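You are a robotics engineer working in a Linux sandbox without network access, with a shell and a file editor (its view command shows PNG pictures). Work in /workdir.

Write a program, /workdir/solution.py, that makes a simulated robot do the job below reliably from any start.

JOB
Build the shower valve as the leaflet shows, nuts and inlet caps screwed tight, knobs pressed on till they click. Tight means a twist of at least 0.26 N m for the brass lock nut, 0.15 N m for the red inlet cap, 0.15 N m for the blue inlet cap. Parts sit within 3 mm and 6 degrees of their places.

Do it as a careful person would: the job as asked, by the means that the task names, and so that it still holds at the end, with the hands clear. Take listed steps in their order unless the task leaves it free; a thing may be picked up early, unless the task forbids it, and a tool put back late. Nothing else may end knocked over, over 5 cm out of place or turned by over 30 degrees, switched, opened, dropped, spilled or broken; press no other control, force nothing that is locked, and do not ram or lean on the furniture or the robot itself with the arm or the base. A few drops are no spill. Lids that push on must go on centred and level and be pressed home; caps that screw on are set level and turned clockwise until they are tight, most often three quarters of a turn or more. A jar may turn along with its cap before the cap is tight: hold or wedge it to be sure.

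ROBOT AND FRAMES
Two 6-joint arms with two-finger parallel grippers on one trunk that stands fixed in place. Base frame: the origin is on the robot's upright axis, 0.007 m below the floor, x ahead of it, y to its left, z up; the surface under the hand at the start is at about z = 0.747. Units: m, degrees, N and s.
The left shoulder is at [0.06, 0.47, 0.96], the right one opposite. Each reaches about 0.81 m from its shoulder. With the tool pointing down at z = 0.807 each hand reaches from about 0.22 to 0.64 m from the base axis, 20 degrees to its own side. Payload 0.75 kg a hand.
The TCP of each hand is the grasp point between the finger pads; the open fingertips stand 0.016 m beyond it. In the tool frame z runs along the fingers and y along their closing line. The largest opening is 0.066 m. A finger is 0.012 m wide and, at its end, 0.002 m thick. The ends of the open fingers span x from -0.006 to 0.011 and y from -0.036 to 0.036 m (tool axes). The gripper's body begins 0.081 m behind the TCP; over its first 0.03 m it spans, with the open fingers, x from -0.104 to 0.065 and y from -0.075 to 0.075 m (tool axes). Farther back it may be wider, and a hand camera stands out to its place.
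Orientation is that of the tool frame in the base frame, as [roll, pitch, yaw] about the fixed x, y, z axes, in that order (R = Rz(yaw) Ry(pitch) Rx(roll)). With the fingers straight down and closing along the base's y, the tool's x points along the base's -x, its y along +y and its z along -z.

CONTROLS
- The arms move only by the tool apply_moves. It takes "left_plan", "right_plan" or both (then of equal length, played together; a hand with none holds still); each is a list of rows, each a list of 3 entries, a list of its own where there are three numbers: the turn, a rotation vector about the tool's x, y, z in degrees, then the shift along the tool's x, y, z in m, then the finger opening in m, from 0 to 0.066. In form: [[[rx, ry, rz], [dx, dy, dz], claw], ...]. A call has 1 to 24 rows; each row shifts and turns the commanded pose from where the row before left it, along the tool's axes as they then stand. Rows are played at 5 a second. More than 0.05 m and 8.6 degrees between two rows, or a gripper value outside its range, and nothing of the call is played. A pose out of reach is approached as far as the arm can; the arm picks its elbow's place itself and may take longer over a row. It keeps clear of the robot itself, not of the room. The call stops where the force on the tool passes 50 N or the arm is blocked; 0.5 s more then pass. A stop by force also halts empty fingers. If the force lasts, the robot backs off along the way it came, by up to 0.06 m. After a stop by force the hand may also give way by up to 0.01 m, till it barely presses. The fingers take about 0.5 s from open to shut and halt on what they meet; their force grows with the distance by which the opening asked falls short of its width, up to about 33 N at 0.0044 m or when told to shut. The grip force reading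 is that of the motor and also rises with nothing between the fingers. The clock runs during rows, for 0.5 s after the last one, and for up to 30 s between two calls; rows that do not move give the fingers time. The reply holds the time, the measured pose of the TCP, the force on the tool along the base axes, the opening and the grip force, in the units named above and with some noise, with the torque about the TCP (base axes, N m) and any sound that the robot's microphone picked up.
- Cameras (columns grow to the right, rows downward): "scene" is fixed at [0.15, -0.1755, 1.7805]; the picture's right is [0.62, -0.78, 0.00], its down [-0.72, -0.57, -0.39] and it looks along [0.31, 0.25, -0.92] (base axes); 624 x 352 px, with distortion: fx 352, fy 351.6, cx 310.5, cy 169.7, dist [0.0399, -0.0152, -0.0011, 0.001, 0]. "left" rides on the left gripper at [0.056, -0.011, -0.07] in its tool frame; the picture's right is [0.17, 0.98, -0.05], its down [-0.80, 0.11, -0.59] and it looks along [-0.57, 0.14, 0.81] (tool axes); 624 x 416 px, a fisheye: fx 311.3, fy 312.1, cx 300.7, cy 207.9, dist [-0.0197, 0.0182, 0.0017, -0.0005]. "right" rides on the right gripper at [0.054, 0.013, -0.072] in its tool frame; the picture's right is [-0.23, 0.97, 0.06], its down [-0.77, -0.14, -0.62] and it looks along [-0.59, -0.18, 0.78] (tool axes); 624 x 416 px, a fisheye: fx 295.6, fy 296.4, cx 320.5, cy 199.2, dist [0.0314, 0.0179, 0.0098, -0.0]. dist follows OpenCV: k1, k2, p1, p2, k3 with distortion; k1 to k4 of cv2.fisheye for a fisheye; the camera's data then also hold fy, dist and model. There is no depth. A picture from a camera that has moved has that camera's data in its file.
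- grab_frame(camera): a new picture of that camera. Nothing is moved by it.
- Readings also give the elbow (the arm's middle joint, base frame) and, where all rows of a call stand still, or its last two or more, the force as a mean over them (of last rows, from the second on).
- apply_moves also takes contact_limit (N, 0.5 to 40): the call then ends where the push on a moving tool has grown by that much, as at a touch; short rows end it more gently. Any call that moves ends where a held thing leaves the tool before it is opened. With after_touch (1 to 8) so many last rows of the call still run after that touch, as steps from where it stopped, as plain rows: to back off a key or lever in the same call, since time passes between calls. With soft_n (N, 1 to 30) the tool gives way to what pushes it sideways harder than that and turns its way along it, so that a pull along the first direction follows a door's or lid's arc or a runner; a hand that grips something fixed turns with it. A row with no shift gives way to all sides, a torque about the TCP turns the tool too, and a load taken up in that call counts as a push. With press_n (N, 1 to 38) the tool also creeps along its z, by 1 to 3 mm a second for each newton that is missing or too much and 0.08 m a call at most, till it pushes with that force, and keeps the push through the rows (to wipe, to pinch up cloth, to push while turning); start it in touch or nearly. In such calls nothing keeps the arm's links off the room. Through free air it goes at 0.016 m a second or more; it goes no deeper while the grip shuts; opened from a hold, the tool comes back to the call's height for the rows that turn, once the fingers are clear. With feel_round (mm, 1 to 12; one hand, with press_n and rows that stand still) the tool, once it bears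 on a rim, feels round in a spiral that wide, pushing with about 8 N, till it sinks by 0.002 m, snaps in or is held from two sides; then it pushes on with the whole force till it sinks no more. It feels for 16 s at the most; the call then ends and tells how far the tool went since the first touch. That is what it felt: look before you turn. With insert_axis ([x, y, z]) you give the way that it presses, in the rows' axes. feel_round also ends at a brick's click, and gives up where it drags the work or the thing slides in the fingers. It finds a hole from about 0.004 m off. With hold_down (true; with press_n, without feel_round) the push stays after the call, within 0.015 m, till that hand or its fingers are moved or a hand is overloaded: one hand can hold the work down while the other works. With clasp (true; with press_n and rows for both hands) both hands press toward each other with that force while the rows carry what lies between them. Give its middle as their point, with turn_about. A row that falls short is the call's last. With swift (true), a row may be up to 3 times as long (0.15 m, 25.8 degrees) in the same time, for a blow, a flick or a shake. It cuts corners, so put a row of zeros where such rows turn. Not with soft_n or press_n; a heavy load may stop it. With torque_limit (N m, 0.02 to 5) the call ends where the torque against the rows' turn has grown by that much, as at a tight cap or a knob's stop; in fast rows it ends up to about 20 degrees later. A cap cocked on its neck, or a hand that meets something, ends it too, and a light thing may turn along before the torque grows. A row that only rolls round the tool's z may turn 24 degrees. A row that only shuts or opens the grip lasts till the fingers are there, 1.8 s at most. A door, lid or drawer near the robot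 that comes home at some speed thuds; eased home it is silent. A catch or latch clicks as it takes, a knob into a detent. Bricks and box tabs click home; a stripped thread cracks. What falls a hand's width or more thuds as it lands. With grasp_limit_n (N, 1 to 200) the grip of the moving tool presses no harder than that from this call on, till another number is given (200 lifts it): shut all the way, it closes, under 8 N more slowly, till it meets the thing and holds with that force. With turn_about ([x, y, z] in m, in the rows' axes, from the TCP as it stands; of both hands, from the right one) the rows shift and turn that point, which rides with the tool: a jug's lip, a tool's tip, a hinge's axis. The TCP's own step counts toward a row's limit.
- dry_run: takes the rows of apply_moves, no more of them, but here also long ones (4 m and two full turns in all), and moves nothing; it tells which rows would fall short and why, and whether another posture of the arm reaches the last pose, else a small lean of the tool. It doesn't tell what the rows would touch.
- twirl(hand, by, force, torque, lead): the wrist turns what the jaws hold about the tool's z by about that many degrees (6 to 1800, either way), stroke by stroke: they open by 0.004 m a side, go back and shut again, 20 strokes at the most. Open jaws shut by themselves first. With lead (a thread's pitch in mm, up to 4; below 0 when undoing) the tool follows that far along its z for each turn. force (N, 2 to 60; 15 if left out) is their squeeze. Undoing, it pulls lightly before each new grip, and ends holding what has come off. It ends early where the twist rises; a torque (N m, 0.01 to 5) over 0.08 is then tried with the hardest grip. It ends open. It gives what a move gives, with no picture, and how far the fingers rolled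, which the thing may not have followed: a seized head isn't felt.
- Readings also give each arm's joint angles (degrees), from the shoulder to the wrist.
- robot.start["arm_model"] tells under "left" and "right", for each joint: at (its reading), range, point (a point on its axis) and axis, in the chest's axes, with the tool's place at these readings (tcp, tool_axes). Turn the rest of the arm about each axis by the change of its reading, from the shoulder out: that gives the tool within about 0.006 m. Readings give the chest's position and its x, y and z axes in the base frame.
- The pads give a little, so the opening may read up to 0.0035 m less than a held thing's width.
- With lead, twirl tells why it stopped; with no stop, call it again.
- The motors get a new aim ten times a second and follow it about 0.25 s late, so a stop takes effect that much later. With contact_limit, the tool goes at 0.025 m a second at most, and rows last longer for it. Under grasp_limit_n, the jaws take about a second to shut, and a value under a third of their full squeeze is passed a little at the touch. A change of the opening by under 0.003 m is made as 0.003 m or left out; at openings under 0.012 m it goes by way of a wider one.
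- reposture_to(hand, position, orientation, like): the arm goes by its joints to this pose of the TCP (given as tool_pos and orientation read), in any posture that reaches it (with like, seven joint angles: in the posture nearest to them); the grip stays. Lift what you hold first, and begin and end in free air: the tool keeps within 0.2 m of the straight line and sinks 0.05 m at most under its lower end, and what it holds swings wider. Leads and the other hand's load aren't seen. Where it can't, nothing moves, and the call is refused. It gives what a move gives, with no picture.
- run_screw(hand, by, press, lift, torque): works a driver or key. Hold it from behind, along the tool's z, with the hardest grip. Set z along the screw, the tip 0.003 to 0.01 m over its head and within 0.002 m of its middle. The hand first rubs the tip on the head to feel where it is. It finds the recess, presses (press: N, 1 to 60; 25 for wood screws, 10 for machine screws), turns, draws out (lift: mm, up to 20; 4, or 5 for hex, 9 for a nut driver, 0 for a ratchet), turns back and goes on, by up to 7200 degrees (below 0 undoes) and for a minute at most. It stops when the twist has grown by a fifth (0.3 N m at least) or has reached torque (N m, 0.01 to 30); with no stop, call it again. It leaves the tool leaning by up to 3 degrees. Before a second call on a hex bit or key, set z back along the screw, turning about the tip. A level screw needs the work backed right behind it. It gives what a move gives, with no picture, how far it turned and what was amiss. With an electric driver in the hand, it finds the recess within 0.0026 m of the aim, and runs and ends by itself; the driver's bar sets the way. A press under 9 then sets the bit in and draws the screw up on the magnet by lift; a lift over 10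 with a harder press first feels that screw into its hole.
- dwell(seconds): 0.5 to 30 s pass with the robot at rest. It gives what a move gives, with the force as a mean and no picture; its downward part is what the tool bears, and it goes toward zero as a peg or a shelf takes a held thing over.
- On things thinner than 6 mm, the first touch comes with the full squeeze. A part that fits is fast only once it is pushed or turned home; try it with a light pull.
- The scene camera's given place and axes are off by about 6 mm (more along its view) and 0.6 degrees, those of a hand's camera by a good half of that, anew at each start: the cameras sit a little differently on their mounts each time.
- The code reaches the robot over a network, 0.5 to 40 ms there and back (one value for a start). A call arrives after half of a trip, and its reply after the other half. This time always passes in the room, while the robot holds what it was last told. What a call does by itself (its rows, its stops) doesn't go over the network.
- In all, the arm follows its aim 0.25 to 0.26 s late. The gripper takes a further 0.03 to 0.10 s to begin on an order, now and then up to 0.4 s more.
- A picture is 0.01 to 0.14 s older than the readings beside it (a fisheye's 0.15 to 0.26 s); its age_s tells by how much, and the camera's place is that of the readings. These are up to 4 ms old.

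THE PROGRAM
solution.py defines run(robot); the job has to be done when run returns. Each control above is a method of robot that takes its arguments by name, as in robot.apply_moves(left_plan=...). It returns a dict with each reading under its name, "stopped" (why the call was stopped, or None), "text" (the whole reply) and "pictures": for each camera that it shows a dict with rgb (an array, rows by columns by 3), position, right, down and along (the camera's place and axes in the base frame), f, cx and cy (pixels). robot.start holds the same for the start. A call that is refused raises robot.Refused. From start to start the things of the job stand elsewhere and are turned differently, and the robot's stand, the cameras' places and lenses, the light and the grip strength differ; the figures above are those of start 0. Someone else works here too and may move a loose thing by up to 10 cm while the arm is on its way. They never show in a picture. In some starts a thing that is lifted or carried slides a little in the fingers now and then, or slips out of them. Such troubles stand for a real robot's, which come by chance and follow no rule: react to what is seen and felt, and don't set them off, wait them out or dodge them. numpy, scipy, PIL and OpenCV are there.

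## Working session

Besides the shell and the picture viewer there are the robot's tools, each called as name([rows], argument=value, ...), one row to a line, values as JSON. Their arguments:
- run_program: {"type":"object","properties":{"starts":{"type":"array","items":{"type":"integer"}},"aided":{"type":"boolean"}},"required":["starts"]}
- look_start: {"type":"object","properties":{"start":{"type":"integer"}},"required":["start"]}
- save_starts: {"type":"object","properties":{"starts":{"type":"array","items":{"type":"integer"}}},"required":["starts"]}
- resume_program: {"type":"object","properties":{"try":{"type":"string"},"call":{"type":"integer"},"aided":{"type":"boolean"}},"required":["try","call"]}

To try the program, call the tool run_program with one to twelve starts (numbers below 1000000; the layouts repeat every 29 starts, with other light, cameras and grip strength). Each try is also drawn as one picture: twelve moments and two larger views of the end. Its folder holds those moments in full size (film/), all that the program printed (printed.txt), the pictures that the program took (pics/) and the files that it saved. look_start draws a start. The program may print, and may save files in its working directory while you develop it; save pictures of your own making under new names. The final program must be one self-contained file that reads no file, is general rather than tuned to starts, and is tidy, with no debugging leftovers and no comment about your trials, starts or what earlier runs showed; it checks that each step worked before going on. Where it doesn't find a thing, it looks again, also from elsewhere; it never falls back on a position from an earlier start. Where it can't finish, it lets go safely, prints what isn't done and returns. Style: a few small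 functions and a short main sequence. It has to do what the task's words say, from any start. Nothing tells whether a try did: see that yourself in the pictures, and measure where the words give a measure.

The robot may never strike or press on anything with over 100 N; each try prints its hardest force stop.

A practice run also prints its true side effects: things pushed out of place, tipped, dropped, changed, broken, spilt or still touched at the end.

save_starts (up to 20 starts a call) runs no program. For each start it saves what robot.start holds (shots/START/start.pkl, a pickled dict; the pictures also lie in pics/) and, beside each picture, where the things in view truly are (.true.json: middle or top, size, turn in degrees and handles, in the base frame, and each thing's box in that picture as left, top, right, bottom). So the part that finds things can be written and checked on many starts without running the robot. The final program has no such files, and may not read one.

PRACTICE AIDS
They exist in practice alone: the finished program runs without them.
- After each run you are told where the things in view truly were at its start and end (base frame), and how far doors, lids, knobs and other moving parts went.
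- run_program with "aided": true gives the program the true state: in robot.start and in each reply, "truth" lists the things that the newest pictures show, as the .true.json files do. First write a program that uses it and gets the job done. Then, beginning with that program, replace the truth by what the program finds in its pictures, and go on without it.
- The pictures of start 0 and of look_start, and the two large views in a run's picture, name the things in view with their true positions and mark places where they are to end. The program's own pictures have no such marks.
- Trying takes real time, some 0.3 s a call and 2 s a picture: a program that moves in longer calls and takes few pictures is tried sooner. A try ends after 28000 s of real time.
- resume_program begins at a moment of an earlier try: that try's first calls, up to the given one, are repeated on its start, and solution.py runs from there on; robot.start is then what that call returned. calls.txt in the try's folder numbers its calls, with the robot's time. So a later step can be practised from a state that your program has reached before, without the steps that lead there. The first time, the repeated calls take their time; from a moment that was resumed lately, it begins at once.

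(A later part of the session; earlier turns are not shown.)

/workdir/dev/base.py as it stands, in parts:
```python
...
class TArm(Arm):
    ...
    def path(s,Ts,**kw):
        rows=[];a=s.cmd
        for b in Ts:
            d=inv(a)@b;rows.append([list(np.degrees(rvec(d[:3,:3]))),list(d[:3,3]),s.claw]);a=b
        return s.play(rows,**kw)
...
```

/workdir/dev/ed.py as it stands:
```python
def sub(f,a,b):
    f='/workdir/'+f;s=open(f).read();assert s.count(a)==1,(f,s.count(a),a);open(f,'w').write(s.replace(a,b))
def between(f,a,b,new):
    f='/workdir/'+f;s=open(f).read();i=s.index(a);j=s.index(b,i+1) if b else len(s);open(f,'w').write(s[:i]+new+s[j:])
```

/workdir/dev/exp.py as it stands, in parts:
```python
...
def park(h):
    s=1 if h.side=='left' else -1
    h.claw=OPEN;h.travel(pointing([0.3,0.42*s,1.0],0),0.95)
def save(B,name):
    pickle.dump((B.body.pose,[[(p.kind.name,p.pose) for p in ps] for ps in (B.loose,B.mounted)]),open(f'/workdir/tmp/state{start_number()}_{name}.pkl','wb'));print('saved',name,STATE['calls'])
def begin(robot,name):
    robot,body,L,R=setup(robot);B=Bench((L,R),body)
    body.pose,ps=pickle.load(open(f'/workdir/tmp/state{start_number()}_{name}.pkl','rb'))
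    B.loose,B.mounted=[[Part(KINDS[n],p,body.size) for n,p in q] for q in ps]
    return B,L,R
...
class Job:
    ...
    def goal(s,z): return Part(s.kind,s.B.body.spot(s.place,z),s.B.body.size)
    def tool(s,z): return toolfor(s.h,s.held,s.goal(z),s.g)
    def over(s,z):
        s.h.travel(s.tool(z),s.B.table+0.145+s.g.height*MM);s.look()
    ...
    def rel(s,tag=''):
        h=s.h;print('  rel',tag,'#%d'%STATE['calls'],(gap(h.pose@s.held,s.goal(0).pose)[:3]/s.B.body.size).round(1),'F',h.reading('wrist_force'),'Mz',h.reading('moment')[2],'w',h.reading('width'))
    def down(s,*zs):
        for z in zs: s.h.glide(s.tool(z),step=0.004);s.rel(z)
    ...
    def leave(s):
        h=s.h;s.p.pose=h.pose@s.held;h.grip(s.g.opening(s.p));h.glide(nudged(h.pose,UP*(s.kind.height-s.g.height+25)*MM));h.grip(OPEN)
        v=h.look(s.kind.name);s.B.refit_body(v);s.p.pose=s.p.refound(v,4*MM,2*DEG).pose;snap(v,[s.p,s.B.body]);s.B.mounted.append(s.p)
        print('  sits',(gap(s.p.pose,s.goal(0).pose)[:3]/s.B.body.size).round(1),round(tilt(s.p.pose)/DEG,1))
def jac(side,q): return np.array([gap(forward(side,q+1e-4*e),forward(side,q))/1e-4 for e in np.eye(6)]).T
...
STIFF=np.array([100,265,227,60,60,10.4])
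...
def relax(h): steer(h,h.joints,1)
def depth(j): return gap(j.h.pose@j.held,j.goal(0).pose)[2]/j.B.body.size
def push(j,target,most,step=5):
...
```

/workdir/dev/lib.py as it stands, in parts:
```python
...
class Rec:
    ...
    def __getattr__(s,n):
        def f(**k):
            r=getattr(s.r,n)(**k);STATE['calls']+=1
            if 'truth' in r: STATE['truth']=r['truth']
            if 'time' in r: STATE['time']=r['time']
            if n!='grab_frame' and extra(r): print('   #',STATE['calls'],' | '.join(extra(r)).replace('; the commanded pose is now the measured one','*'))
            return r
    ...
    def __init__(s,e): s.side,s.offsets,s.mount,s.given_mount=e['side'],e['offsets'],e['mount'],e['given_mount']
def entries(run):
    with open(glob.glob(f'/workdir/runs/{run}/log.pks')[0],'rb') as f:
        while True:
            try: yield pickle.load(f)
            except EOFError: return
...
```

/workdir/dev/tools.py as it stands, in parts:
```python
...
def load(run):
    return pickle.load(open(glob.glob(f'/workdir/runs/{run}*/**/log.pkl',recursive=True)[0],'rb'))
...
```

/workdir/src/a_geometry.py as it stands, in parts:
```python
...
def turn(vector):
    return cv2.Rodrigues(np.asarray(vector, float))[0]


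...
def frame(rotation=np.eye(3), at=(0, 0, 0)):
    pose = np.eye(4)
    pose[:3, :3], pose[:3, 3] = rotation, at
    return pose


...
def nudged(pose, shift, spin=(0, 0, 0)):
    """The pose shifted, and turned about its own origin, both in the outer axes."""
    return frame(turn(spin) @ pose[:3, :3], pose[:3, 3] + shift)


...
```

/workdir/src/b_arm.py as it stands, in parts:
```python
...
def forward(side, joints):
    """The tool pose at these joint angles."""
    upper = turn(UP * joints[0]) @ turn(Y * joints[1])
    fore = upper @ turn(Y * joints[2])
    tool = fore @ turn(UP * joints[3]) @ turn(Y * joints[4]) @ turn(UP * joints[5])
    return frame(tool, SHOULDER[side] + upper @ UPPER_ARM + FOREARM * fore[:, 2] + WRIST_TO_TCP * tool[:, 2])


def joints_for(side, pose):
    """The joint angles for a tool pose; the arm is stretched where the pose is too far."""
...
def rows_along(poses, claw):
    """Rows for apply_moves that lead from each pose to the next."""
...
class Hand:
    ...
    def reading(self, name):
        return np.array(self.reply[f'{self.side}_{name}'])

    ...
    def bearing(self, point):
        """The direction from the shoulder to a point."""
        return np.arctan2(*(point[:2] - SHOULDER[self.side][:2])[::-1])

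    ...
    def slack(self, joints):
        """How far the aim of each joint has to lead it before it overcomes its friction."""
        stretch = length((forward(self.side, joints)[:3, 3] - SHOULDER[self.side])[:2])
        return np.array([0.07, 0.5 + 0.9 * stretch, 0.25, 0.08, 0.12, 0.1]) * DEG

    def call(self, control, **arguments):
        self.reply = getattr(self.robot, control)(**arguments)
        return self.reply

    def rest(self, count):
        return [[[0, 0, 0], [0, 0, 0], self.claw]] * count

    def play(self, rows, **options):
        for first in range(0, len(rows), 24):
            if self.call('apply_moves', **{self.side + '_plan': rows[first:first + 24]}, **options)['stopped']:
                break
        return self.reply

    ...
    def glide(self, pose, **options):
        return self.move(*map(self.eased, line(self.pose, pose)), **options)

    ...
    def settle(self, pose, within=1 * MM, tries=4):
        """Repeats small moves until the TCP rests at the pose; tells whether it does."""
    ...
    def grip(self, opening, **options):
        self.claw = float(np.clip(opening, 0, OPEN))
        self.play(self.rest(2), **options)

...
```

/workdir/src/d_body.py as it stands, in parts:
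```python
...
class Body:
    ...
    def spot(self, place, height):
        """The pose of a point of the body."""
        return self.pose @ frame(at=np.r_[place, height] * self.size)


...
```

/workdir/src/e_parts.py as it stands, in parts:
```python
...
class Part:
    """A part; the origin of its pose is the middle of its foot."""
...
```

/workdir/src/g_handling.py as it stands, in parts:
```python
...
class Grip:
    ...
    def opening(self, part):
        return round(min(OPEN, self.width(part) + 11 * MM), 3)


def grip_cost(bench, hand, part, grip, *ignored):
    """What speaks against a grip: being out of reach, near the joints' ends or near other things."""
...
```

resume_program(try="016_start0", call=160)

```text
start 0: the program ran to its end; ended at 426 s after 135 calls; force stops 0; side effects: sv nut left is still touched; picture: runs/020_start0/film.png
truly, at the start (base frame, m): shower valve body middle [0.425, 0.056, 0.775], turned -16.0 degrees; flow cartridge middle [0.682, 0.405, 0.784], turned -157.0 degrees; chrome sleeve middle [0.416, -0.236, 0.778], turned 49.0 degrees; trim ring middle [0.357, -0.177, 0.76], turned -148.0 degrees; thermostat cartridge middle [0.635, 0.36, 0.792], turned -172.0 degrees; chrome sleeve middle [0.642, -0.321, 0.769], turned 0.0 degrees; trim ring middle [0.314, -0.253, 0.76], turned -167.0 degrees; flow cartridge middle [0.657, 0.249, 0.784], turned -14.0 degrees; chrome sleeve middle [0.49, -0.384, 0.778], turned 104.0 degrees; trim ring middle [0.3, -0.323, 0.76], turned -73.0 degrees; temperature stop ring middle [0.417, 0.398, 0.761], turned -18.0 degrees; inlet strainer middle [0.465, 0.261, 0.775], turned 91.0 degrees; inlet strainer middle [0.486, 0.364, 0.775], turned 51.0 degrees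; brass lock nut middle [0.441, 0.307, 0.763], turned 52.0 degrees; flow knob middle [0.47, -0.185, 0.769], turned 83.0 degrees; brass lock nut middle [0.4, 0.243, 0.763], turned -112.0 degrees
truly, at the end (base frame, m): shower valve body middle [0.425, 0.057, 0.775], turned -17.0 degrees; flow cartridge middle [0.368, 0.093, 0.802], turned 159.0 degrees; chrome sleeve middle [0.416, -0.236, 0.778], turned 49.0 degrees; trim ring middle [0.357, -0.177, 0.76], turned -148.0 degrees; thermostat cartridge middle [0.43, 0.075, 0.802], turned 150.0 degrees; chrome sleeve middle [0.642, -0.321, 0.769], turned 0.0 degrees; trim ring middle [0.314, -0.253, 0.76], turned -167.0 degrees; flow cartridge middle [0.493, 0.056, 0.802], turned -36.0 degrees; chrome sleeve middle [0.49, -0.384, 0.778], turned 104.0 degrees; trim ring middle [0.3, -0.323, 0.76], turned -73.0 degrees; temperature stop ring middle [0.417, 0.399, 0.761], turned -18.0 degrees; inlet strainer middle [0.383, 0.032, 0.78], turned 44.0 degrees; inlet strainer middle [0.447, 0.014, 0.78], turned 15.0 degrees; brass lock nut middle [0.368, 0.093, 0.805], turned 26.0 degrees; flow knob middle [0.47, -0.185, 0.769], turned 83.0 degrees; brass lock nut middle [0.399, 0.244, 0.763], turned -111.0 degrees
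19.6 20:-1.0,1.0,19.3 25:-1.1,1.1,19.3
  rel  #34 [-1.1  1.1 19.3] F [ 6.9 -7.2 28.1] Mz 0.03 w 0.0135
  rel  #35 [-1.2  0.9 19.3] F [-0.2 -0.3  2.6] Mz 0.03 w 0.0135
  sits [-1.3  1.6 22.8] 1.5
thermostat cartridge cost 0.28 lean 4 yaws 0 0
  fit 4 [-1.7  1.8  2.9  0.2 -1.2] 0.75
  shut True [0.77 0.41 1.7 ] 0.0135 0.0142
  fit 5 [ 0.7  0.2 -0.5  0.  -0.6] 0.69
  body [ 0.4  0.3 -0.3 -0.   0.  -0. ] 0.74
  fit 6 [ 1.2 -0.1 -0.3  0.  -0.8] 0.7
  rel 61 #57 [ 1.3  2.2 60.6] F [0.3 0.2 0.5] Mz 0.0 w 0.0135
  push 0:0.3,-0.0,55.7 0:0.9,-0.2,53.8 0:0.7,0.0,52.8 5:0.3,0.4,45.7 5:0.1,0.8,39.9 5:-0.4,1.3,32.3 5:-0.6,1.2,25.7 5:-0.8,1.4,21.3 5:-0.6,1.2,21.2 10:-0.4,0.7,21.0 15:-0.5,0.6,21.0 20:-0.6,0.6,21.0 25:-0.8,0.9,20.8
  rel  #70 [-0.8  0.9 20.8] F [-3.4  4.1 24.8] Mz -0.01 w 0.0135
  rel  #71 [-1.3  1.  20.7] F [-0.6  0.1  6.4] Mz -0.01 w 0.0135
  sits [-0.5  0.4 21.8] 1.6
flow cartridge cost 0.85 lean 20 yaws 0 0
  fit 8 [-0.5  1.   0.9 -0.3 -1.3] 0.73
  shut True [-0.41 -0.72 -0.75] 0.0135 0.0142
  fit 9 [ 0.8 -0.5 -1.   0.6 -0.9] 0.75
  body [-0.2  0.5 -0.1  0.  -0.2  0.1] 0.64
  fit 10 [-0.4  0.3  0.6 -0.1 -0.1] 0.72
  rel 61 #89 [ 0.8  1.5 62.4] F [ 0.8 -0.6  0.7] Mz 0.0 w 0.0138
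  push 0:-0.2,-0.8,58.6 0:-0.0,-0.8,56.5 0:0.3,-1.0,56.4 5:0.4,-0.3,51.6 5:0.6,-0.7,50.4 10:-0.8,0.8,44.1 10:-1.4,0.8,38.4 10:-1.2,1.1,34.0 10:-1.2,1.1,28.3 10:-1.7,1.5,23.8 10:-1.8,1.5,20.8 10:-1.8,1.5,20.7 15:-1.5,1.2,20.6 20:-1.6,1.2,20.7 25:-2.0,1.5,20.4
  rel  #104 [-2.   1.5 20.4] F [ 1.2 -0.2 28.4] Mz -0.01 w 0.0135
  rel  #105 [-2.3  1.7 20.3] F [-1.3  1.3  4.7] Mz -0.01 w 0.0135
  sits [-1.3  1.9 21.5] 0.8
saved c 110
lock nut cost 0.35 lean 0 yaws 0 0
  fit 12 [-1.7  1.1  1.9  0.4  0.6] 0.89
  shut True [ 0.28 -0.81 -0.29] 0.0316 0.0324
  fit 13 [-0.7 -0.8  0.3 -0.7  0.2] 0.83
  body [-0.4 -1.2  0.6 -0.1 -0.1 -0. ] 0.69
  fit 14 [-0.   0.  -0.   0.9  0.6] 0.74
  rel 90 #125 [ 0.7  0.5 91. ] F [ 0.9 -1.2  0.8] Mz 0.0 w 0.0316
  rel 82 #126 [ 0.1  0.4 83.3] F [ 0.3 -1.9  1.2] Mz 0.0 w 0.0316
  rel 75 #127 [-1.  -0.8 74.2] F [ 0.8 -1.5  1.1] Mz -0.01 w 0.0316
  rel 68 #128 [-0.2  0.5 70.9] F [-0.2  0.6  4.6] Mz -0.02 w 0.0316
  rel 60 #129 [-0.4  0.7 58.2] F [ 0.9 -0.4  3.7] Mz 0.02 w 0.0316
  push 0:-1.1,1.4,53.0 0:-0.8,1.2,52.9 5:-0.8,1.2,52.9
  rel  #132 [-0.8  1.2 52.9] F [-7.8  9.3 17.7] Mz -0.02 w 0.0316
  rel  #133 [-0.9  1.3 52.9] F [-0.6 -0.1  7.6] Mz -0.03 w 0.0316
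  body [-0.1  0.3 -0.2 -0.1 -0.  -0.1] 0.65
  fit 15 [-0.2  0.4  0.1  2.1  1. ] 0.56
saved d 135
```

```bash
cd /workdir && cat >> dev/exp.py <<'E'
def follow(h,poses,force,at=None,rest=2,**o):
    was=h.joints;lead=np.zeros(6);aims=[h.aim]
    for pose in poses:
        q=joints_for(h.side,pose)-h.offsets;F=-UP*force;M=np.cross((at-pose[:3,3]) if at is not None else np.zeros(3),F)
        lead=np.clip(lead+(q-was)/(0.12*DEG),-1,1);was=q
        aims.append(q+lead*h.slack(q)+jac(h.side,q).T@np.r_[F,M]/STIFF)
    h.play(rows_along([forward(h.side,a) for a in aims],h.claw)+h.rest(rest),**o);h.aim=h.joints if h.reply['stopped'] else aims[-1]
def orbit(pose,centre,angle): return frame(at=centre)@frame(turn(UP*angle))@frame(at=-centre)@pose
def resume_job(B,h,kind,place):
    j=Job.__new__(Job);j.B,j.h,j.kind,j.place=B,h,kind,place;j.held,j.g=pickle.load(open('/workdir/tmp/j.pkl','rb'));j.p=Part(kind,h.pose@j.held,B.body.size);return j
def spin(j,by,force,z=None,rate=8,**o):
    z=depth(j) if z is None else z;y0=j.g.yaw;ps=[]
    for a in np.linspace(0,by,int(abs(by)/rate)+2)[1:]:
        j.g=replace(j.g,yaw=y0+a*DEG);ps.append(j.tool(z))
    follow(j.h,ps,force,j.goal(z).at(0),**o)
def where(j): return ','.join('%.1f'%x for x in gap(j.h.pose@j.held,j.goal(0).pose)[:3]/j.B.body.size)
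E
cat > solution.py <<'E'
import sys
sys.path.insert(0,'/workdir/dev')
from exp import *
def run(robot):
    B,L,R=begin(robot,'d');h=L;j=resume_job(B,L,NUT,BORES[0]);total=0
    for stroke in range(5):
        z=depth(j);h.grip(j.g.opening(j.p));h.glide(nudged(h.pose,UP*0.02));h.glide(j.tool(z));spin(j,140 if stroke==0 else 280,0,z);h.settle(j.tool(z));h.grip(0);out=[where(j)]
        for k in range(14):
            spin(j,-20,4,rest=5);total+=20;M=h.reading('moment')[2];out.append('%d:%.1f/%.2f'%(total,depth(j),M))
            if abs(M)>0.4: break
        print(' '.join(out));j.rel()
        if abs(M)>0.4: break
        relax(h)
    relax(h);j.leave()
E
```

```text
(no output)
```

resume_program(try="020_start0", call=295)

```text
start 0: the program ran to its end; ended at 602 s after 93 calls; force stops 0; side effects: none; picture: runs/021_start0/film.png
truly, at the start (base frame, m): shower valve body middle [0.425, 0.056, 0.775], turned -16.0 degrees; flow cartridge middle [0.682, 0.405, 0.784], turned -157.0 degrees; chrome sleeve middle [0.416, -0.236, 0.778], turned 49.0 degrees; trim ring middle [0.357, -0.177, 0.76], turned -148.0 degrees; thermostat cartridge middle [0.635, 0.36, 0.792], turned -172.0 degrees; chrome sleeve middle [0.642, -0.321, 0.769], turned 0.0 degrees; trim ring middle [0.314, -0.253, 0.76], turned -167.0 degrees; flow cartridge middle [0.657, 0.249, 0.784], turned -14.0 degrees; chrome sleeve middle [0.49, -0.384, 0.778], turned 104.0 degrees; trim ring middle [0.3, -0.323, 0.76], turned -73.0 degrees; temperature stop ring middle [0.417, 0.398, 0.761], turned -18.0 degrees; inlet strainer middle [0.465, 0.261, 0.775], turned 91.0 degrees; inlet strainer middle [0.486, 0.364, 0.775], turned 51.0 degrees; brass lock nut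 middle [0.441, 0.307, 0.763], turned 52.0 degrees; flow knob middle [0.47, -0.185, 0.769], turned 83.0 degrees; brass lock nut middle [0.4, 0.243, 0.763], turned -112.0 degrees
truly, at the end (base frame, m): shower valve body middle [0.425, 0.057, 0.775], turned -16.0 degrees; flow cartridge middle [0.368, 0.093, 0.802], turned 159.0 degrees; chrome sleeve middle [0.416, -0.236, 0.778], turned 49.0 degrees; trim ring middle [0.357, -0.177, 0.76], turned -148.0 degrees; thermostat cartridge middle [0.43, 0.075, 0.802], turned 151.0 degrees; chrome sleeve middle [0.642, -0.321, 0.769], turned 0.0 degrees; trim ring middle [0.314, -0.253, 0.76], turned -167.0 degrees; flow cartridge middle [0.492, 0.056, 0.802], turned -36.0 degrees; chrome sleeve middle [0.49, -0.384, 0.778], turned 104.0 degrees; trim ring middle [0.3, -0.323, 0.76], turned -73.0 degrees; temperature stop ring middle [0.417, 0.399, 0.761], turned -18.0 degrees; inlet strainer middle [0.383, 0.033, 0.78], turned 44.0 degrees; inlet strainer middle [0.447, 0.014, 0.78], turned 15.0 degrees; brass lock nut middle [0.368, 0.093, 0.801], turned 126.0 degrees; flow knob middle [0.47, -0.185, 0.769], turned 83.0 degrees; brass lock nut middle [0.399, 0.244, 0.763], turned -111.0 degrees
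0.3,1.2,53.5 20:53.2/0.06 40:53.3/0.09 60:53.2/0.04 80:52.9/0.05 100:52.9/-0.02 120:52.8/0.03 140:52.8/0.02 160:52.7/0.02 180:52.7/0.04 200:52.4/0.00 220:52.4/0.03 240:52.2/0.06 260:52.2/0.06 280:52.0/0.08
  rel  #22 [-1.2  0.8 52. ] F [-2.3  3.3  1.9] Mz 0.08 w 0.0321
0.5,0.4,51.1 300:50.7/0.07 320:50.9/0.07 340:50.6/0.03 360:50.5/0.10 380:50.4/0.04 400:50.5/0.02 420:50.2/0.03 440:50.3/0.04 460:50.3/0.04 480:50.2/0.01 500:50.1/0.04 520:50.1/0.02 540:50.0/0.06 560:50.1/0.02
  rel  #47 [-0.1  0.8 50.1] F [0.8 0.8 1.5] Mz 0.02 w 0.0316
0.0,0.3,49.2 580:48.8/0.06 600:49.1/0.03 620:48.8/0.05 640:48.5/0.08 660:48.4/0.00 680:48.3/0.03 700:48.5/0.05 720:48.3/0.02 740:48.1/0.06 760:48.1/0.03 780:47.8/0.01 800:47.8/0.05 820:47.5/0.07 840:47.6/0.09
  rel  #71 [-0.1  0.7 47.6] F [-3.2  3.9  5.3] Mz 0.09 w 0.0316
0.1,-0.2,46.2 860:46.0/0.05 880:46.0/0.04 900:45.8/0.06 920:45.8/0.10 940:45.7/0.00 960:45.4/0.23 980:45.7/0.35 1000:45.3/0.49
  rel  #87 [-0.7  0.7 45.3] F [-4.6  4.6  2.8] Mz 0.49 w 0.0316
  sits [-0.3  1.9 50.1] 2.8
```

```bash
cd /workdir && cat >> dev/exp.py <<'E'
def screw(j,torque,strokes=8):
    h=j.h;b=h.bearing(j.goal(0).middle);out=[]
    ok=lambda yaw:grip_cost(j.B,h,j.goal(depth(j)-4),replace(j.g,yaw=yaw),*j.stack)<2.2
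    lo=hi=j.g.yaw
    while lo>b-150*DEG and ok(lo-10*DEG): lo-=10*DEG
    while hi<b+150*DEG and ok(hi+10*DEG): hi+=10*DEG
    z=depth(j);print('  stroke',round((lo-b)/DEG),round((hi-b)/DEG));total=0
    for k in range(strokes):
        y0=j.g.yaw;spin(j,(lo-y0)/DEG,3,z,torque_limit=torque)
        y=lo+(np.arctan2(-h.pose[0,1],h.pose[1,1])-lo+0.5)%(2*np.pi)-0.5;j.g=replace(j.g,yaw=y);total+=(y0-y)/DEG;z-=1.5*(y0-y)/2/np.pi
        out.append('%d:%s/%.2f'%(total,where(j),h.reading('moment')[2]))
        if h.reply['stopped']: break
        relax(h);h.grip(j.g.opening(j.p));spin(j,(hi-y)/DEG,0,z);h.settle(j.tool(z));h.grip(0)
    for k in range(6):
        spin(j,-5,3,z,rest=5);out.append('%.2f'%h.reading('moment')[2])
        if h.reading('moment')[2]>torque: break
    print('  screw',' '.join(out));relax(h)
E
cat > solution.py <<'E'
import sys
sys.path.insert(0,'/workdir/dev')
from exp import *
def run(robot):
    B,L,R=begin(robot,'d');B.mounted.append(Part(NUT,B.body.spot(BORES[0],47.7),B.body.size))
    for k,place in zip((RED_CAP,BLUE_CAP),INLETS):
        try:
            j=Job(B,L,k,place,30);j.over(62);push(j,30,5);screw(j,0.25);j.leave()
        except AssertionError: print('gone')
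    for place in BORES[1:]:
        j=Job(B,L,NUT,place,45);j.over(100);j.down(94);push(j,50,5,7);screw(j,0.4,30);j.leave()
    save(B,'e')
    j=Job(B,L,STOP_RING,BORES[1],62);j.over(100);j.down(94);push(j,58,25);j.leave()
    park(L);save(B,'f')
E
```

```text
(no output)
```

resume_program(try="021_start0", call=388)

```text
start 0: the program ran to its end; ended at 1095 s after 278 calls; force stops 0; side effects: none; picture: runs/022_start0/film.png
truly, at the start (base frame, m): shower valve body middle [0.425, 0.056, 0.775], turned -16.0 degrees; flow cartridge middle [0.682, 0.405, 0.784], turned -157.0 degrees; chrome sleeve middle [0.416, -0.236, 0.778], turned 49.0 degrees; trim ring middle [0.357, -0.177, 0.76], turned -148.0 degrees; thermostat cartridge middle [0.635, 0.36, 0.792], turned -172.0 degrees; chrome sleeve middle [0.642, -0.321, 0.769], turned 0.0 degrees; trim ring middle [0.314, -0.253, 0.76], turned -167.0 degrees; flow cartridge middle [0.657, 0.249, 0.784], turned -14.0 degrees; chrome sleeve middle [0.49, -0.384, 0.778], turned 104.0 degrees; trim ring middle [0.3, -0.323, 0.76], turned -73.0 degrees; temperature stop ring middle [0.417, 0.398, 0.761], turned -18.0 degrees; inlet strainer middle [0.465, 0.261, 0.775], turned 91.0 degrees; inlet strainer middle [0.486, 0.364, 0.775], turned 51.0 degrees; brass lock nut middle [0.441, 0.307, 0.763], turned 52.0 degrees; flow knob middle [0.47, -0.185, 0.769], turned 83.0 degrees; brass lock nut middle [0.4, 0.243, 0.763], turned -112.0 degrees
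truly, at the end (base frame, m): shower valve body middle [0.425, 0.058, 0.775], turned -16.0 degrees; flow cartridge middle [0.368, 0.094, 0.802], turned 159.0 degrees; chrome sleeve middle [0.416, -0.236, 0.778], turned 49.0 degrees; trim ring middle [0.357, -0.177, 0.76], turned -148.0 degrees; thermostat cartridge middle [0.43, 0.076, 0.802], turned 151.0 degrees; chrome sleeve middle [0.642, -0.321, 0.769], turned 0.0 degrees; trim ring middle [0.314, -0.253, 0.76], turned -167.0 degrees; flow cartridge middle [0.492, 0.057, 0.802], turned -36.0 degrees; chrome sleeve middle [0.49, -0.384, 0.778], turned 104.0 degrees; trim ring middle [0.3, -0.323, 0.76], turned -73.0 degrees; temperature stop ring middle [0.43, 0.075, 0.814], turned -53.0 degrees; inlet strainer middle [0.383, 0.033, 0.78], turned 44.0 degrees; brass lock nut middle [0.368, 0.094, 0.801], turned 127.0 degrees; flow knob middle [0.47, -0.185, 0.769], turned 83.0 degrees; brass lock nut middle [0.492, 0.057, 0.801], turned -19.0 degrees; temperature knob middle [0.551, -0.187, 0.772], turned -110.0 degrees
3,47.3/0.07 649:-0.6,-0.4,47.2/0.03 748:-0.6,-0.3,46.5/0.06 0.03 0.05 0.04 0.02 0.01 0.02
  sits [-1.7  1.  38.5] 3.1
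lock nut cost 0.35 lean 0 yaws 0 0
  fit 5 [-2.1  2.1  3.2  0.5 -0.4] 0.82
  shut True [ 0.74  0.15 -0.28] 0.0319 0.0324
  fit 6 [ 0.5  0.3  0.7  1.1 -0.4] 0.82
  body [-0.1 -0.2 -0.2  0.3 -0.1 -0.1] 0.69
  fit 7 [ 0.1 -0.3 -0.4 -0.8 -0.2] 0.71
  rel 94 #109 [-0.3  1.4 92.2] F [ 1.8 -1.1  1.7] Mz -0.01 w 0.0319
  push 0:-0.0,1.0,84.7 0:-0.8,2.1,75.7 0:-0.1,0.5,70.5 0:-0.8,1.1,61.1 0:-1.3,1.3,52.8 0:-1.2,1.2,52.5 5:-1.2,1.2,52.5
  rel  #116 [-1.2  1.2 52.5] F [-11.3  10.6  14.7] Mz 0.03 w 0.0319
  rel  #117 [-1.3  1.3 52.6] F [ 0.3 -1.3  7.5] Mz -0.01 w 0.0319
  stroke -160 150
   # 144 stopped in row 4 (left hand): the torque grew by the amount asked*
  screw 159:0.9,0.2,52.0/0.03 469:0.6,0.5,50.7/0.07 779:0.8,0.4,49.9/0.06 993:-1.1,-0.7,48.9/-0.35 0.48
  sits [ 0.1  1.9 49.9] 2.3
lock nut cost 0.83 lean 8 yaws 0 0
  fit 9 [-2.7  1.1  2.2 -0.8  0.9] 0.82
  shut False [ 2.56 -1.56  0.53] 0.0316 0.0324
  fit 10 [ 0.8 -0.7 -0.4 -0.4  0.1] 0.8
  body [-0.3  0.3 -0.6  0.2 -0.2 -0.1] 0.56
  fit 11 [ 0.  -0.1 -0.2 -0.4  0.1] 0.82
  rel 94 #168 [ 0.5  0.1 94.8] F [ 5.9 -6.5  0.2] Mz -0.02 w 0.0316
  push 0:-0.6,2.1,84.9 0:-1.7,2.2,71.5 0:-0.7,0.9,62.2 0:-1.1,0.9,52.8 0:-0.9,0.9,52.6 5:-0.8,0.9,52.5
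  rel  #174 [-0.8  0.9 52.5] F [-2.1  1.3 20.3] Mz 0.03 w 0.0316
  rel  #175 [-1.   1.  52.7] F [-3.5  4.1  3.9] Mz -0.04 w 0.0316
  stroke -60 60
   # 236 stopped in row 12 (left hand): the torque grew by the amount asked*
  screw 59:0.3,1.5,52.4/0.03 179:0.0,1.6,51.1/0.02 298:0.3,1.5,52.4/0.07 418:0.0,-2.1,56.6/0.04 538:0.3,0.7,50.8/0.03 657:0.4,1.0,50.2/0.10 777:0.1,2.0,49.7/0.08 896:0.5,1.7,49.8/0.07 976:-0.7,2.3,47.7/-0.44 0.37 0.31 0.39 0.47
  sits [-0.9  1.5 49.4] 2.8
saved e 246
stop ring cost 0.27 lean 0 yaws 0 0
  fit 13 [-1.5  1.9 -0.5  0.6  0.1] 0.89
  shut True [ 0.44 -0.04 -0.47] 0.0243 0.0258
  fit 14 [ 0.6  0.  -0.2  2.2  0.4] 0.74
  body [-0.6 -0.4  0.2 -0.1 -0.1  0. ] 0.64
  fit 15 [ 0.2  0.  -0.4 -0.1  1.4] 0.73
  rel 94 #259 [-1.8  1.7 85.1] F [ 5.4 -5.2 -1.1] Mz -0.01 w 0.0243
  push 0:-1.4,0.5,78.9 0:0.5,-1.5,78.7 5:0.6,0.3,74.9 5:0.6,0.3,72.5 5:0.8,0.5,69.9 5:0.8,0.3,66.1 5:0.7,0.0,62.8 5:0.8,0.0,61.5 10:1.0,-0.2,61.3 15:1.1,-0.2,61.3 20:1.1,-0.2,61.3 25:1.0,-0.2,61.3
  rel  #271 [ 1.  -0.2 61.3] F [ 0.  0. 26.] Mz 0.0 w 0.0243
  rel  #272 [ 1.4 -0.7 61.5] F [ 3.4 -2.5  5.3] Mz 0.02 w 0.0243
  sits [ 0.7 -0.2 62.1] 2.2
saved f 278
```

```bash
cd /workdir && grep -v "fit \|body " runs/022_start0/printed.txt | head -24| cut -c1-330
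```

```text
red cap cost 0.54 lean 0 yaws 0 0
gone
blue cap cost 1.08 lean 8 yaws 0 0
  shut True [ 0.57 -0.36  0.39] 0.0246 0.0264
  push 0:0.3,1.7,50.3 0:1.5,0.7,47.3 0:2.2,-0.1,47.4 5:2.4,-0.3,47.3
  rel  #21 [ 2.4 -0.3 47.3] F [ 2.8 -3.6 11.3] Mz -0.01 w 0.0246
  rel  #22 [ 3.9 -0.2 49.5] F [ 2.  -4.3  0.3] Mz 0.01 w 0.0246
  stroke -50 50
  screw 49:-0.6,2.1,43.1/0.05 149:-0.3,0.3,51.2/-0.02 249:-0.7,3.2,43.9/0.07 349:-0.6,0.4,47.7/0.04 449:-0.6,-0.6,48.6/0.05 549:-0.6,-0.3,47.3/0.07 649:-0.6,-0.4,47.2/0.03 748:-0.6,-0.3,46.5/0.06 0.03 0.05 0.04 0.02 0.01 0.02
  sits [-1.7  1.  38.5] 3.1
lock nut cost 0.35 lean 0 yaws 0 0
  shut True [ 0.74  0.15 -0.28] 0.0319 0.0324
  rel 94 #109 [-0.3  1.4 92.2] F [ 1.8 -1.1  1.7] Mz -0.01 w 0.0319
  push 0:-0.0,1.0,84.7 0:-0.8,2.1,75.7 0:-0.1,0.5,70.5 0:-0.8,1.1,61.1 0:-1.3,1.3,52.8 0:-1.2,1.2,52.5 5:-1.2,1.2,52.5
  rel  #116 [-1.2  1.2 52.5] F [-11.3  10.6  14.7] Mz 0.03 w 0.0319
  rel  #117 [-1.3  1.3 52.6] F [ 0.3 -1.3  7.5] Mz -0.01 w 0.0319
  stroke -160 150
   # 144 stopped in row 4 (left hand): the torque grew by the amount asked*
  screw 159:0.9,0.2,52.0/0.03 469:0.6,0.5,50.7/0.07 779:0.8,0.4,49.9/0.06 993:-1.1,-0.7,48.9/-0.35 0.48
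  sits [ 0.1  1.9 49.9] 2.3
lock nut cost 0.83 lean 8 yaws 0 0
  shut False [ 2.56 -1.56  0.53] 0.0316 0.0324
  rel 94 #168 [ 0.5  0.1 94.8] F [ 5.9 -6.5  0.2] Mz -0.02 w 0.0316
  push 0:-0.6,2.1,84.9 0:-1.7,2.2,71.5 0:-0.7,0.9,62.2 0:-1.1,0.9,52.8 0:-0.9,0.9,52.6 5:-0.8,0.9,52.5
```

View /workdir/tmp/a.png

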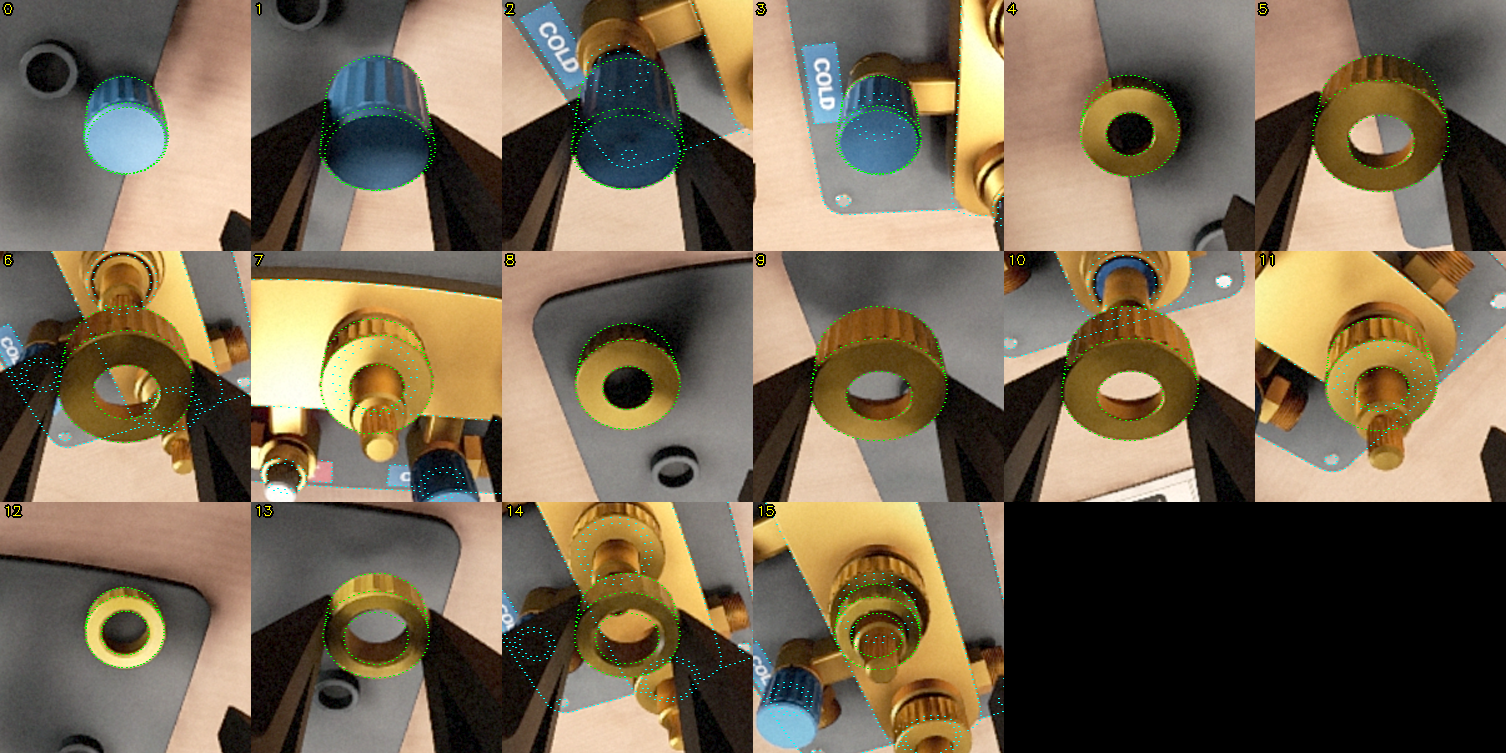

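```bash
cd /workdir && python - <<'E'
import sys;sys.path.insert(0,'dev')
from ed import *
sub('dev/lib.py',"""            if 'truth' in r:""","""            if n!='grab_frame':
                with open('moves.pks','ab') as f: pickle.dump((STATE['calls'],n,k,{a:b for a,b in r.items() if a not in ('pictures','text','truth')}),f)
            if 'truth' in r:""")
sub('dev/lib.py',"def entries(run):\n    with open(glob.glob(f'/workdir/runs/{run}/log.pks')","def entries(run,name='log'):\n    with open(glob.glob(f'/workdir/runs/{run}/{name}.pks')")
E
cat > solution.py <<'E'
import sys
sys.path.insert(0,'/workdir/dev')
from exp import *
def run(robot):
    B,L,R=begin(robot,'f');R.call('dwell',seconds=0.5)
    for place in BORES:
        j=Job(B,R,SLEEVE,place,34);j.over(100);j.down(94);push(j,30,20,7);j.leave()
    save(B,'g')
    for place in BORES[:2]:
        j=Job(B,R,TRIM_RING,place,56);j.over(100);j.down(94);push(j,50,20,7);j.leave()
    save(B,'h')
    j=Job(B,R,HEAT_KNOB,BORES[1],80);j.over(104);j.down(96);push(j,60,30,4);j.leave()
    print(' '*1500)
E
```

```text
(no output)
```

resume_program(try="022_start0", call=666)

```text
start 0: the program ran to its end; ended at 1419 s after 205 calls; force stops 0; side effects: the hand isn't clear of sv knob mid; picture: runs/023_start0/film.png
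truly, at the start (base frame, m): shower valve body middle [0.425, 0.056, 0.775], turned -16.0 degrees; flow cartridge middle [0.682, 0.405, 0.784], turned -157.0 degrees; chrome sleeve middle [0.416, -0.236, 0.778], turned 49.0 degrees; trim ring middle [0.357, -0.177, 0.76], turned -148.0 degrees; thermostat cartridge middle [0.635, 0.36, 0.792], turned -172.0 degrees; chrome sleeve middle [0.642, -0.321, 0.769], turned 0.0 degrees; trim ring middle [0.314, -0.253, 0.76], turned -167.0 degrees; flow cartridge middle [0.657, 0.249, 0.784], turned -14.0 degrees; chrome sleeve middle [0.49, -0.384, 0.778], turned 104.0 degrees; trim ring middle [0.3, -0.323, 0.76], turned -73.0 degrees; temperature stop ring middle [0.417, 0.398, 0.761], turned -18.0 degrees; inlet strainer middle [0.465, 0.261, 0.775], turned 91.0 degrees; inlet strainer middle [0.486, 0.364, 0.775], turned 51.0 degrees; brass lock nut middle [0.441, 0.307, 0.763], turned 52.0 degrees; flow knob middle [0.47, -0.185, 0.769], turned 83.0 degrees; brass lock nut middle [0.4, 0.243, 0.763], turned -112.0 degrees
truly, at the end (base frame, m): shower valve body middle [0.425, 0.058, 0.775], turned -16.0 degrees; flow cartridge middle [0.368, 0.094, 0.802], turned 159.0 degrees; chrome sleeve middle [0.493, 0.058, 0.803], turned -14.0 degrees; trim ring middle [0.369, 0.095, 0.806], turned -40.0 degrees; thermostat cartridge middle [0.43, 0.076, 0.802], turned 151.0 degrees; chrome sleeve middle [0.368, 0.094, 0.803], turned 50.0 degrees; trim ring middle [0.43, 0.076, 0.806], turned -75.0 degrees; flow cartridge middle [0.492, 0.058, 0.802], turned -36.0 degrees; chrome sleeve middle [0.43, 0.076, 0.803], turned 127.0 degrees; trim ring middle [0.304, -0.32, 0.76], turned -74.0 degrees; inlet strainer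 middle [0.383, 0.033, 0.78], turned 44.0 degrees; inlet strainer middle [0.447, 0.014, 0.78], turned 15.0 degrees; brass lock nut middle [0.368, 0.094, 0.801], turned 127.0 degrees; flow knob middle [0.476, -0.184, 0.769], turned 82.0 degrees; brass lock nut middle [0.492, 0.057, 0.801], turned -19.0 degrees; temperature knob middle [0.424, 0.067, 0.847], turned -80.0 degrees
.8 -0.2] Mz 0.02 w 0.0521
  push 0:0.2,1.6,88.8 0:0.6,2.1,88.4 5:-0.9,-0.5,81.1 5:-1.5,-1.9,64.5 5:-0.1,0.9,64.2 10:-1.1,-0.6,61.9 10:-0.3,0.3,61.6 15:0.0,0.1,61.0 20:-1.5,-1.6,53.7 20:-1.4,-1.6,53.7
  rel  #170 [-1.4 -1.6 53.7] F [-0.6 -0.4 22. ] Mz -0.06 w 0.0521
  rel  #171 [-0.8  0.8 58.2] F [-3.6 -6.9 -0.9] Mz 0.02 w 0.0521
  sits [-0.4 -0.  55.5] 2.0
saved h 176
temperature knob cost 1.05 lean 28 yaws 0 0
  fit 20 [ 7.6  0.4 -2.6 -0.2 -1.2] 0.76
  shut True [-0.12  0.51 -0.28] 0.0397 0.0433
  fit 21 [ 3.5  3.1  0.8  2.2 -2.3] 0.75
  body [0. 0. 0. 0. 0. 0.] 0.4
  fit 22 [ 0.1 -0.7  0.6 -0.2 -0.9] 0.8
  rel 96 #190 [-0.3  0.4 92.1] F [-5.9 -7.6  2.3] Mz -0.03 w 0.0397
  push 0:0.7,2.3,92.0 5:0.9,2.3,92.0 10:-0.4,0.1,90.9 15:-1.9,-3.3,81.7 15:-1.8,-3.1,81.5 20:-1.5,-3.3,80.9 25:-1.4,-3.2,80.5 30:-1.6,-3.6,79.0 30:-1.6,-3.6,78.6
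  rel  #199 [-1.6 -3.6 78.6] F [ 2.1  1.9 28.5] Mz -0.07 w 0.04
  rel  #200 [-2.5 -3.1 78.1] F [-1.  -0.7  5.9] Mz 0.03 w 0.04
  sits [-3.7 -8.4 78.7] 1.5
```

```bash
cd /workdir && grep -v "fit \|body " runs/023_start0/printed.txt | cut -c1-330
```

```text
sleeve cost 0.87 lean 24 yaws 0 0
  shut False [ 0.33 -0.31 -1.48] 0.0392 0.0387
  rel 94 #20 [-1.2 -1.5 91. ] F [-4.6 -6.4 -0.3] Mz -0.03 w 0.0392
  push 0:0.2,1.0,85.9 0:2.2,3.0,85.9 5:0.5,0.2,81.7 5:-2.6,-3.8,65.4 5:-1.2,-1.9,52.5 5:-0.3,-1.7,47.6 5:-0.7,-1.5,37.0 5:0.1,-0.0,36.9 10:0.0,-0.2,37.0 15:0.2,-0.3,36.9 20:-0.4,-1.5,35.8
  rel  #31 [-0.4 -1.5 35.8] F [-2.  -1.5 26.8] Mz -0.05 w 0.0392
  rel  #32 [-1.1 -0.9 37.6] F [ -6.1 -10.1  -0.2] Mz 0.02 w 0.0392
  sits [-0.4 -0.4 36.3] 1.1
sleeve cost 1.64 lean 28 yaws 40 20
  shut True [0.21 1.49 0.11] 0.0392 0.0387
  rel 94 #53 [-4.6 -0.  85.1] F [ 3.3  5.  -1.6] Mz -0.04 w 0.0392
  push 0:-2.3,-0.9,73.0 0:-1.1,0.2,67.8 0:1.3,1.7,64.6 0:0.6,0.4,61.4 0:0.0,-0.2,56.7 0:0.2,-0.4,48.4 0:0.5,0.0,43.1 0:0.8,0.2,38.0 0:0.8,0.1,36.1 0:1.0,0.3,35.9 5:1.0,0.2,36.1 10:1.1,0.1,36.0 15:1.1,-0.1,35.9 20:0.5,-1.5,34.8
  rel  #67 [ 0.5 -1.5 34.8] F [ 2.   2.7 22.9] Mz -0.06 w 0.0392
  rel  #68 [-0.4 -1.4 35. ] F [-0.7 -0.3  1.4] Mz -0.02 w 0.0392
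  sits [-0.1 -0.6 36.6] 1.4
sleeve cost 2.19 lean 40 yaws 110 30
  shut True [-0.23 -0.49 -1.35] 0.0397 0.0387
  rel 94 #90 [-0.5  0.5 94.3] F [ 1.4  1.5 -1.5] Mz 0.01 w 0.0397
  push 0:-0.6,0.9,87.0 0:0.6,2.3,80.9 0:0.3,1.6,75.2 0:0.9,0.9,69.4 0:0.8,0.8,63.8 0:0.3,0.4,57.9 0:0.7,0.4,51.6 0:1.3,0.5,45.1 0:0.7,0.2,38.2 0:1.1,1.0,35.3 0:1.4,1.1,35.2 5:1.4,1.1,35.3 10:1.5,0.9,35.1 15:1.6,0.5,35.3 20:1.6,0.4,35.2
  rel  #105 [ 1.6  0.4 35.2] F [ 4.   1.5 27. ] Mz 0.08 w 0.0394
  rel  #106 [ 1.5  0.8 35. ] F [1.7 1.6 3.6] Mz 0.11 w 0.0394
  sits [ 0.2 -0.4 36.4] 1.5
saved g 111
trim ring cost 1.4 lean 24 yaws -110 -20
  shut False [0.1  0.6  0.96] 0.0524 0.0536
  rel 94 #129 [-1.7  0.9 91.1] F [ 4.   7.9 -0.6] Mz -0.02 w 0.0524
  push 0:-1.0,-0.4,81.6 0:-0.3,-1.3,68.8 0:0.5,0.6,62.6 0:0.0,1.5,59.7 0:0.1,1.5,59.7 5:0.2,1.1,58.4 10:0.4,0.7,56.2 10:0.4,0.8,56.2 15:0.7,1.1,56.2 20:0.8,0.8,56.1
  rel  #139 [ 0.8  0.8 56.1] F [-0.4 -0.8 28.7] Mz 0.03 w 0.0524
  rel  #140 [ 0.3  0.8 56.7] F [-3.9 -6.5 -1.1] Mz 0.03 w 0.0524
  sits [ 0.7  1.1 54.8] 9.1
trim ring cost 2.86 lean 28 yaws -110 -30
  shut True [-0.04  0.05  0.15] 0.0521 0.0536
  rel 94 #160 [-2.2  1.1 91.1] F [-5.  -8.8 -0.2] Mz 0.02 w 0.0521
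  push 0:0.2,1.6,88.8 0:0.6,2.1,88.4 5:-0.9,-0.5,81.1 5:-1.5,-1.9,64.5 5:-0.1,0.9,64.2 10:-1.1,-0.6,61.9 10:-0.3,0.3,61.6 15:0.0,0.1,61.0 20:-1.5,-1.6,53.7 20:-1.4,-1.6,53.7
  rel  #170 [-1.4 -1.6 53.7] F [-0.6 -0.4 22. ] Mz -0.06 w 0.0521
  rel  #171 [-0.8  0.8 58.2] F [-3.6 -6.9 -0.9] Mz 0.02 w 0.0521
  sits [-0.4 -0.  55.5] 2.0
saved h 176
temperature knob cost 1.05 lean 28 yaws 0 0
  shut True [-0.12  0.51 -0.28] 0.0397 0.0433
  rel 96 #190 [-0.3  0.4 92.1] F [-5.9 -7.6  2.3] Mz -0.03 w 0.0397
  push 0:0.7,2.3,92.0 5:0.9,2.3,92.0 10:-0.4,0.1,90.9 15:-1.9,-3.3,81.7 15:-1.8,-3.1,81.5 20:-1.5,-3.3,80.9 25:-1.4,-3.2,80.5 30:-1.6,-3.6,79.0 30:-1.6,-3.6,78.6
  rel  #199 [-1.6 -3.6 78.6] F [ 2.1  1.9 28.5] Mz -0.07 w 0.04
  rel  #200 [-2.5 -3.1 78.1] F [-1.  -0.7  5.9] Mz 0.03 w 0.04
  sits [-3.7 -8.4 78.7] 1.5
                                                                                                                                                                                                                                                                                                                                          
```

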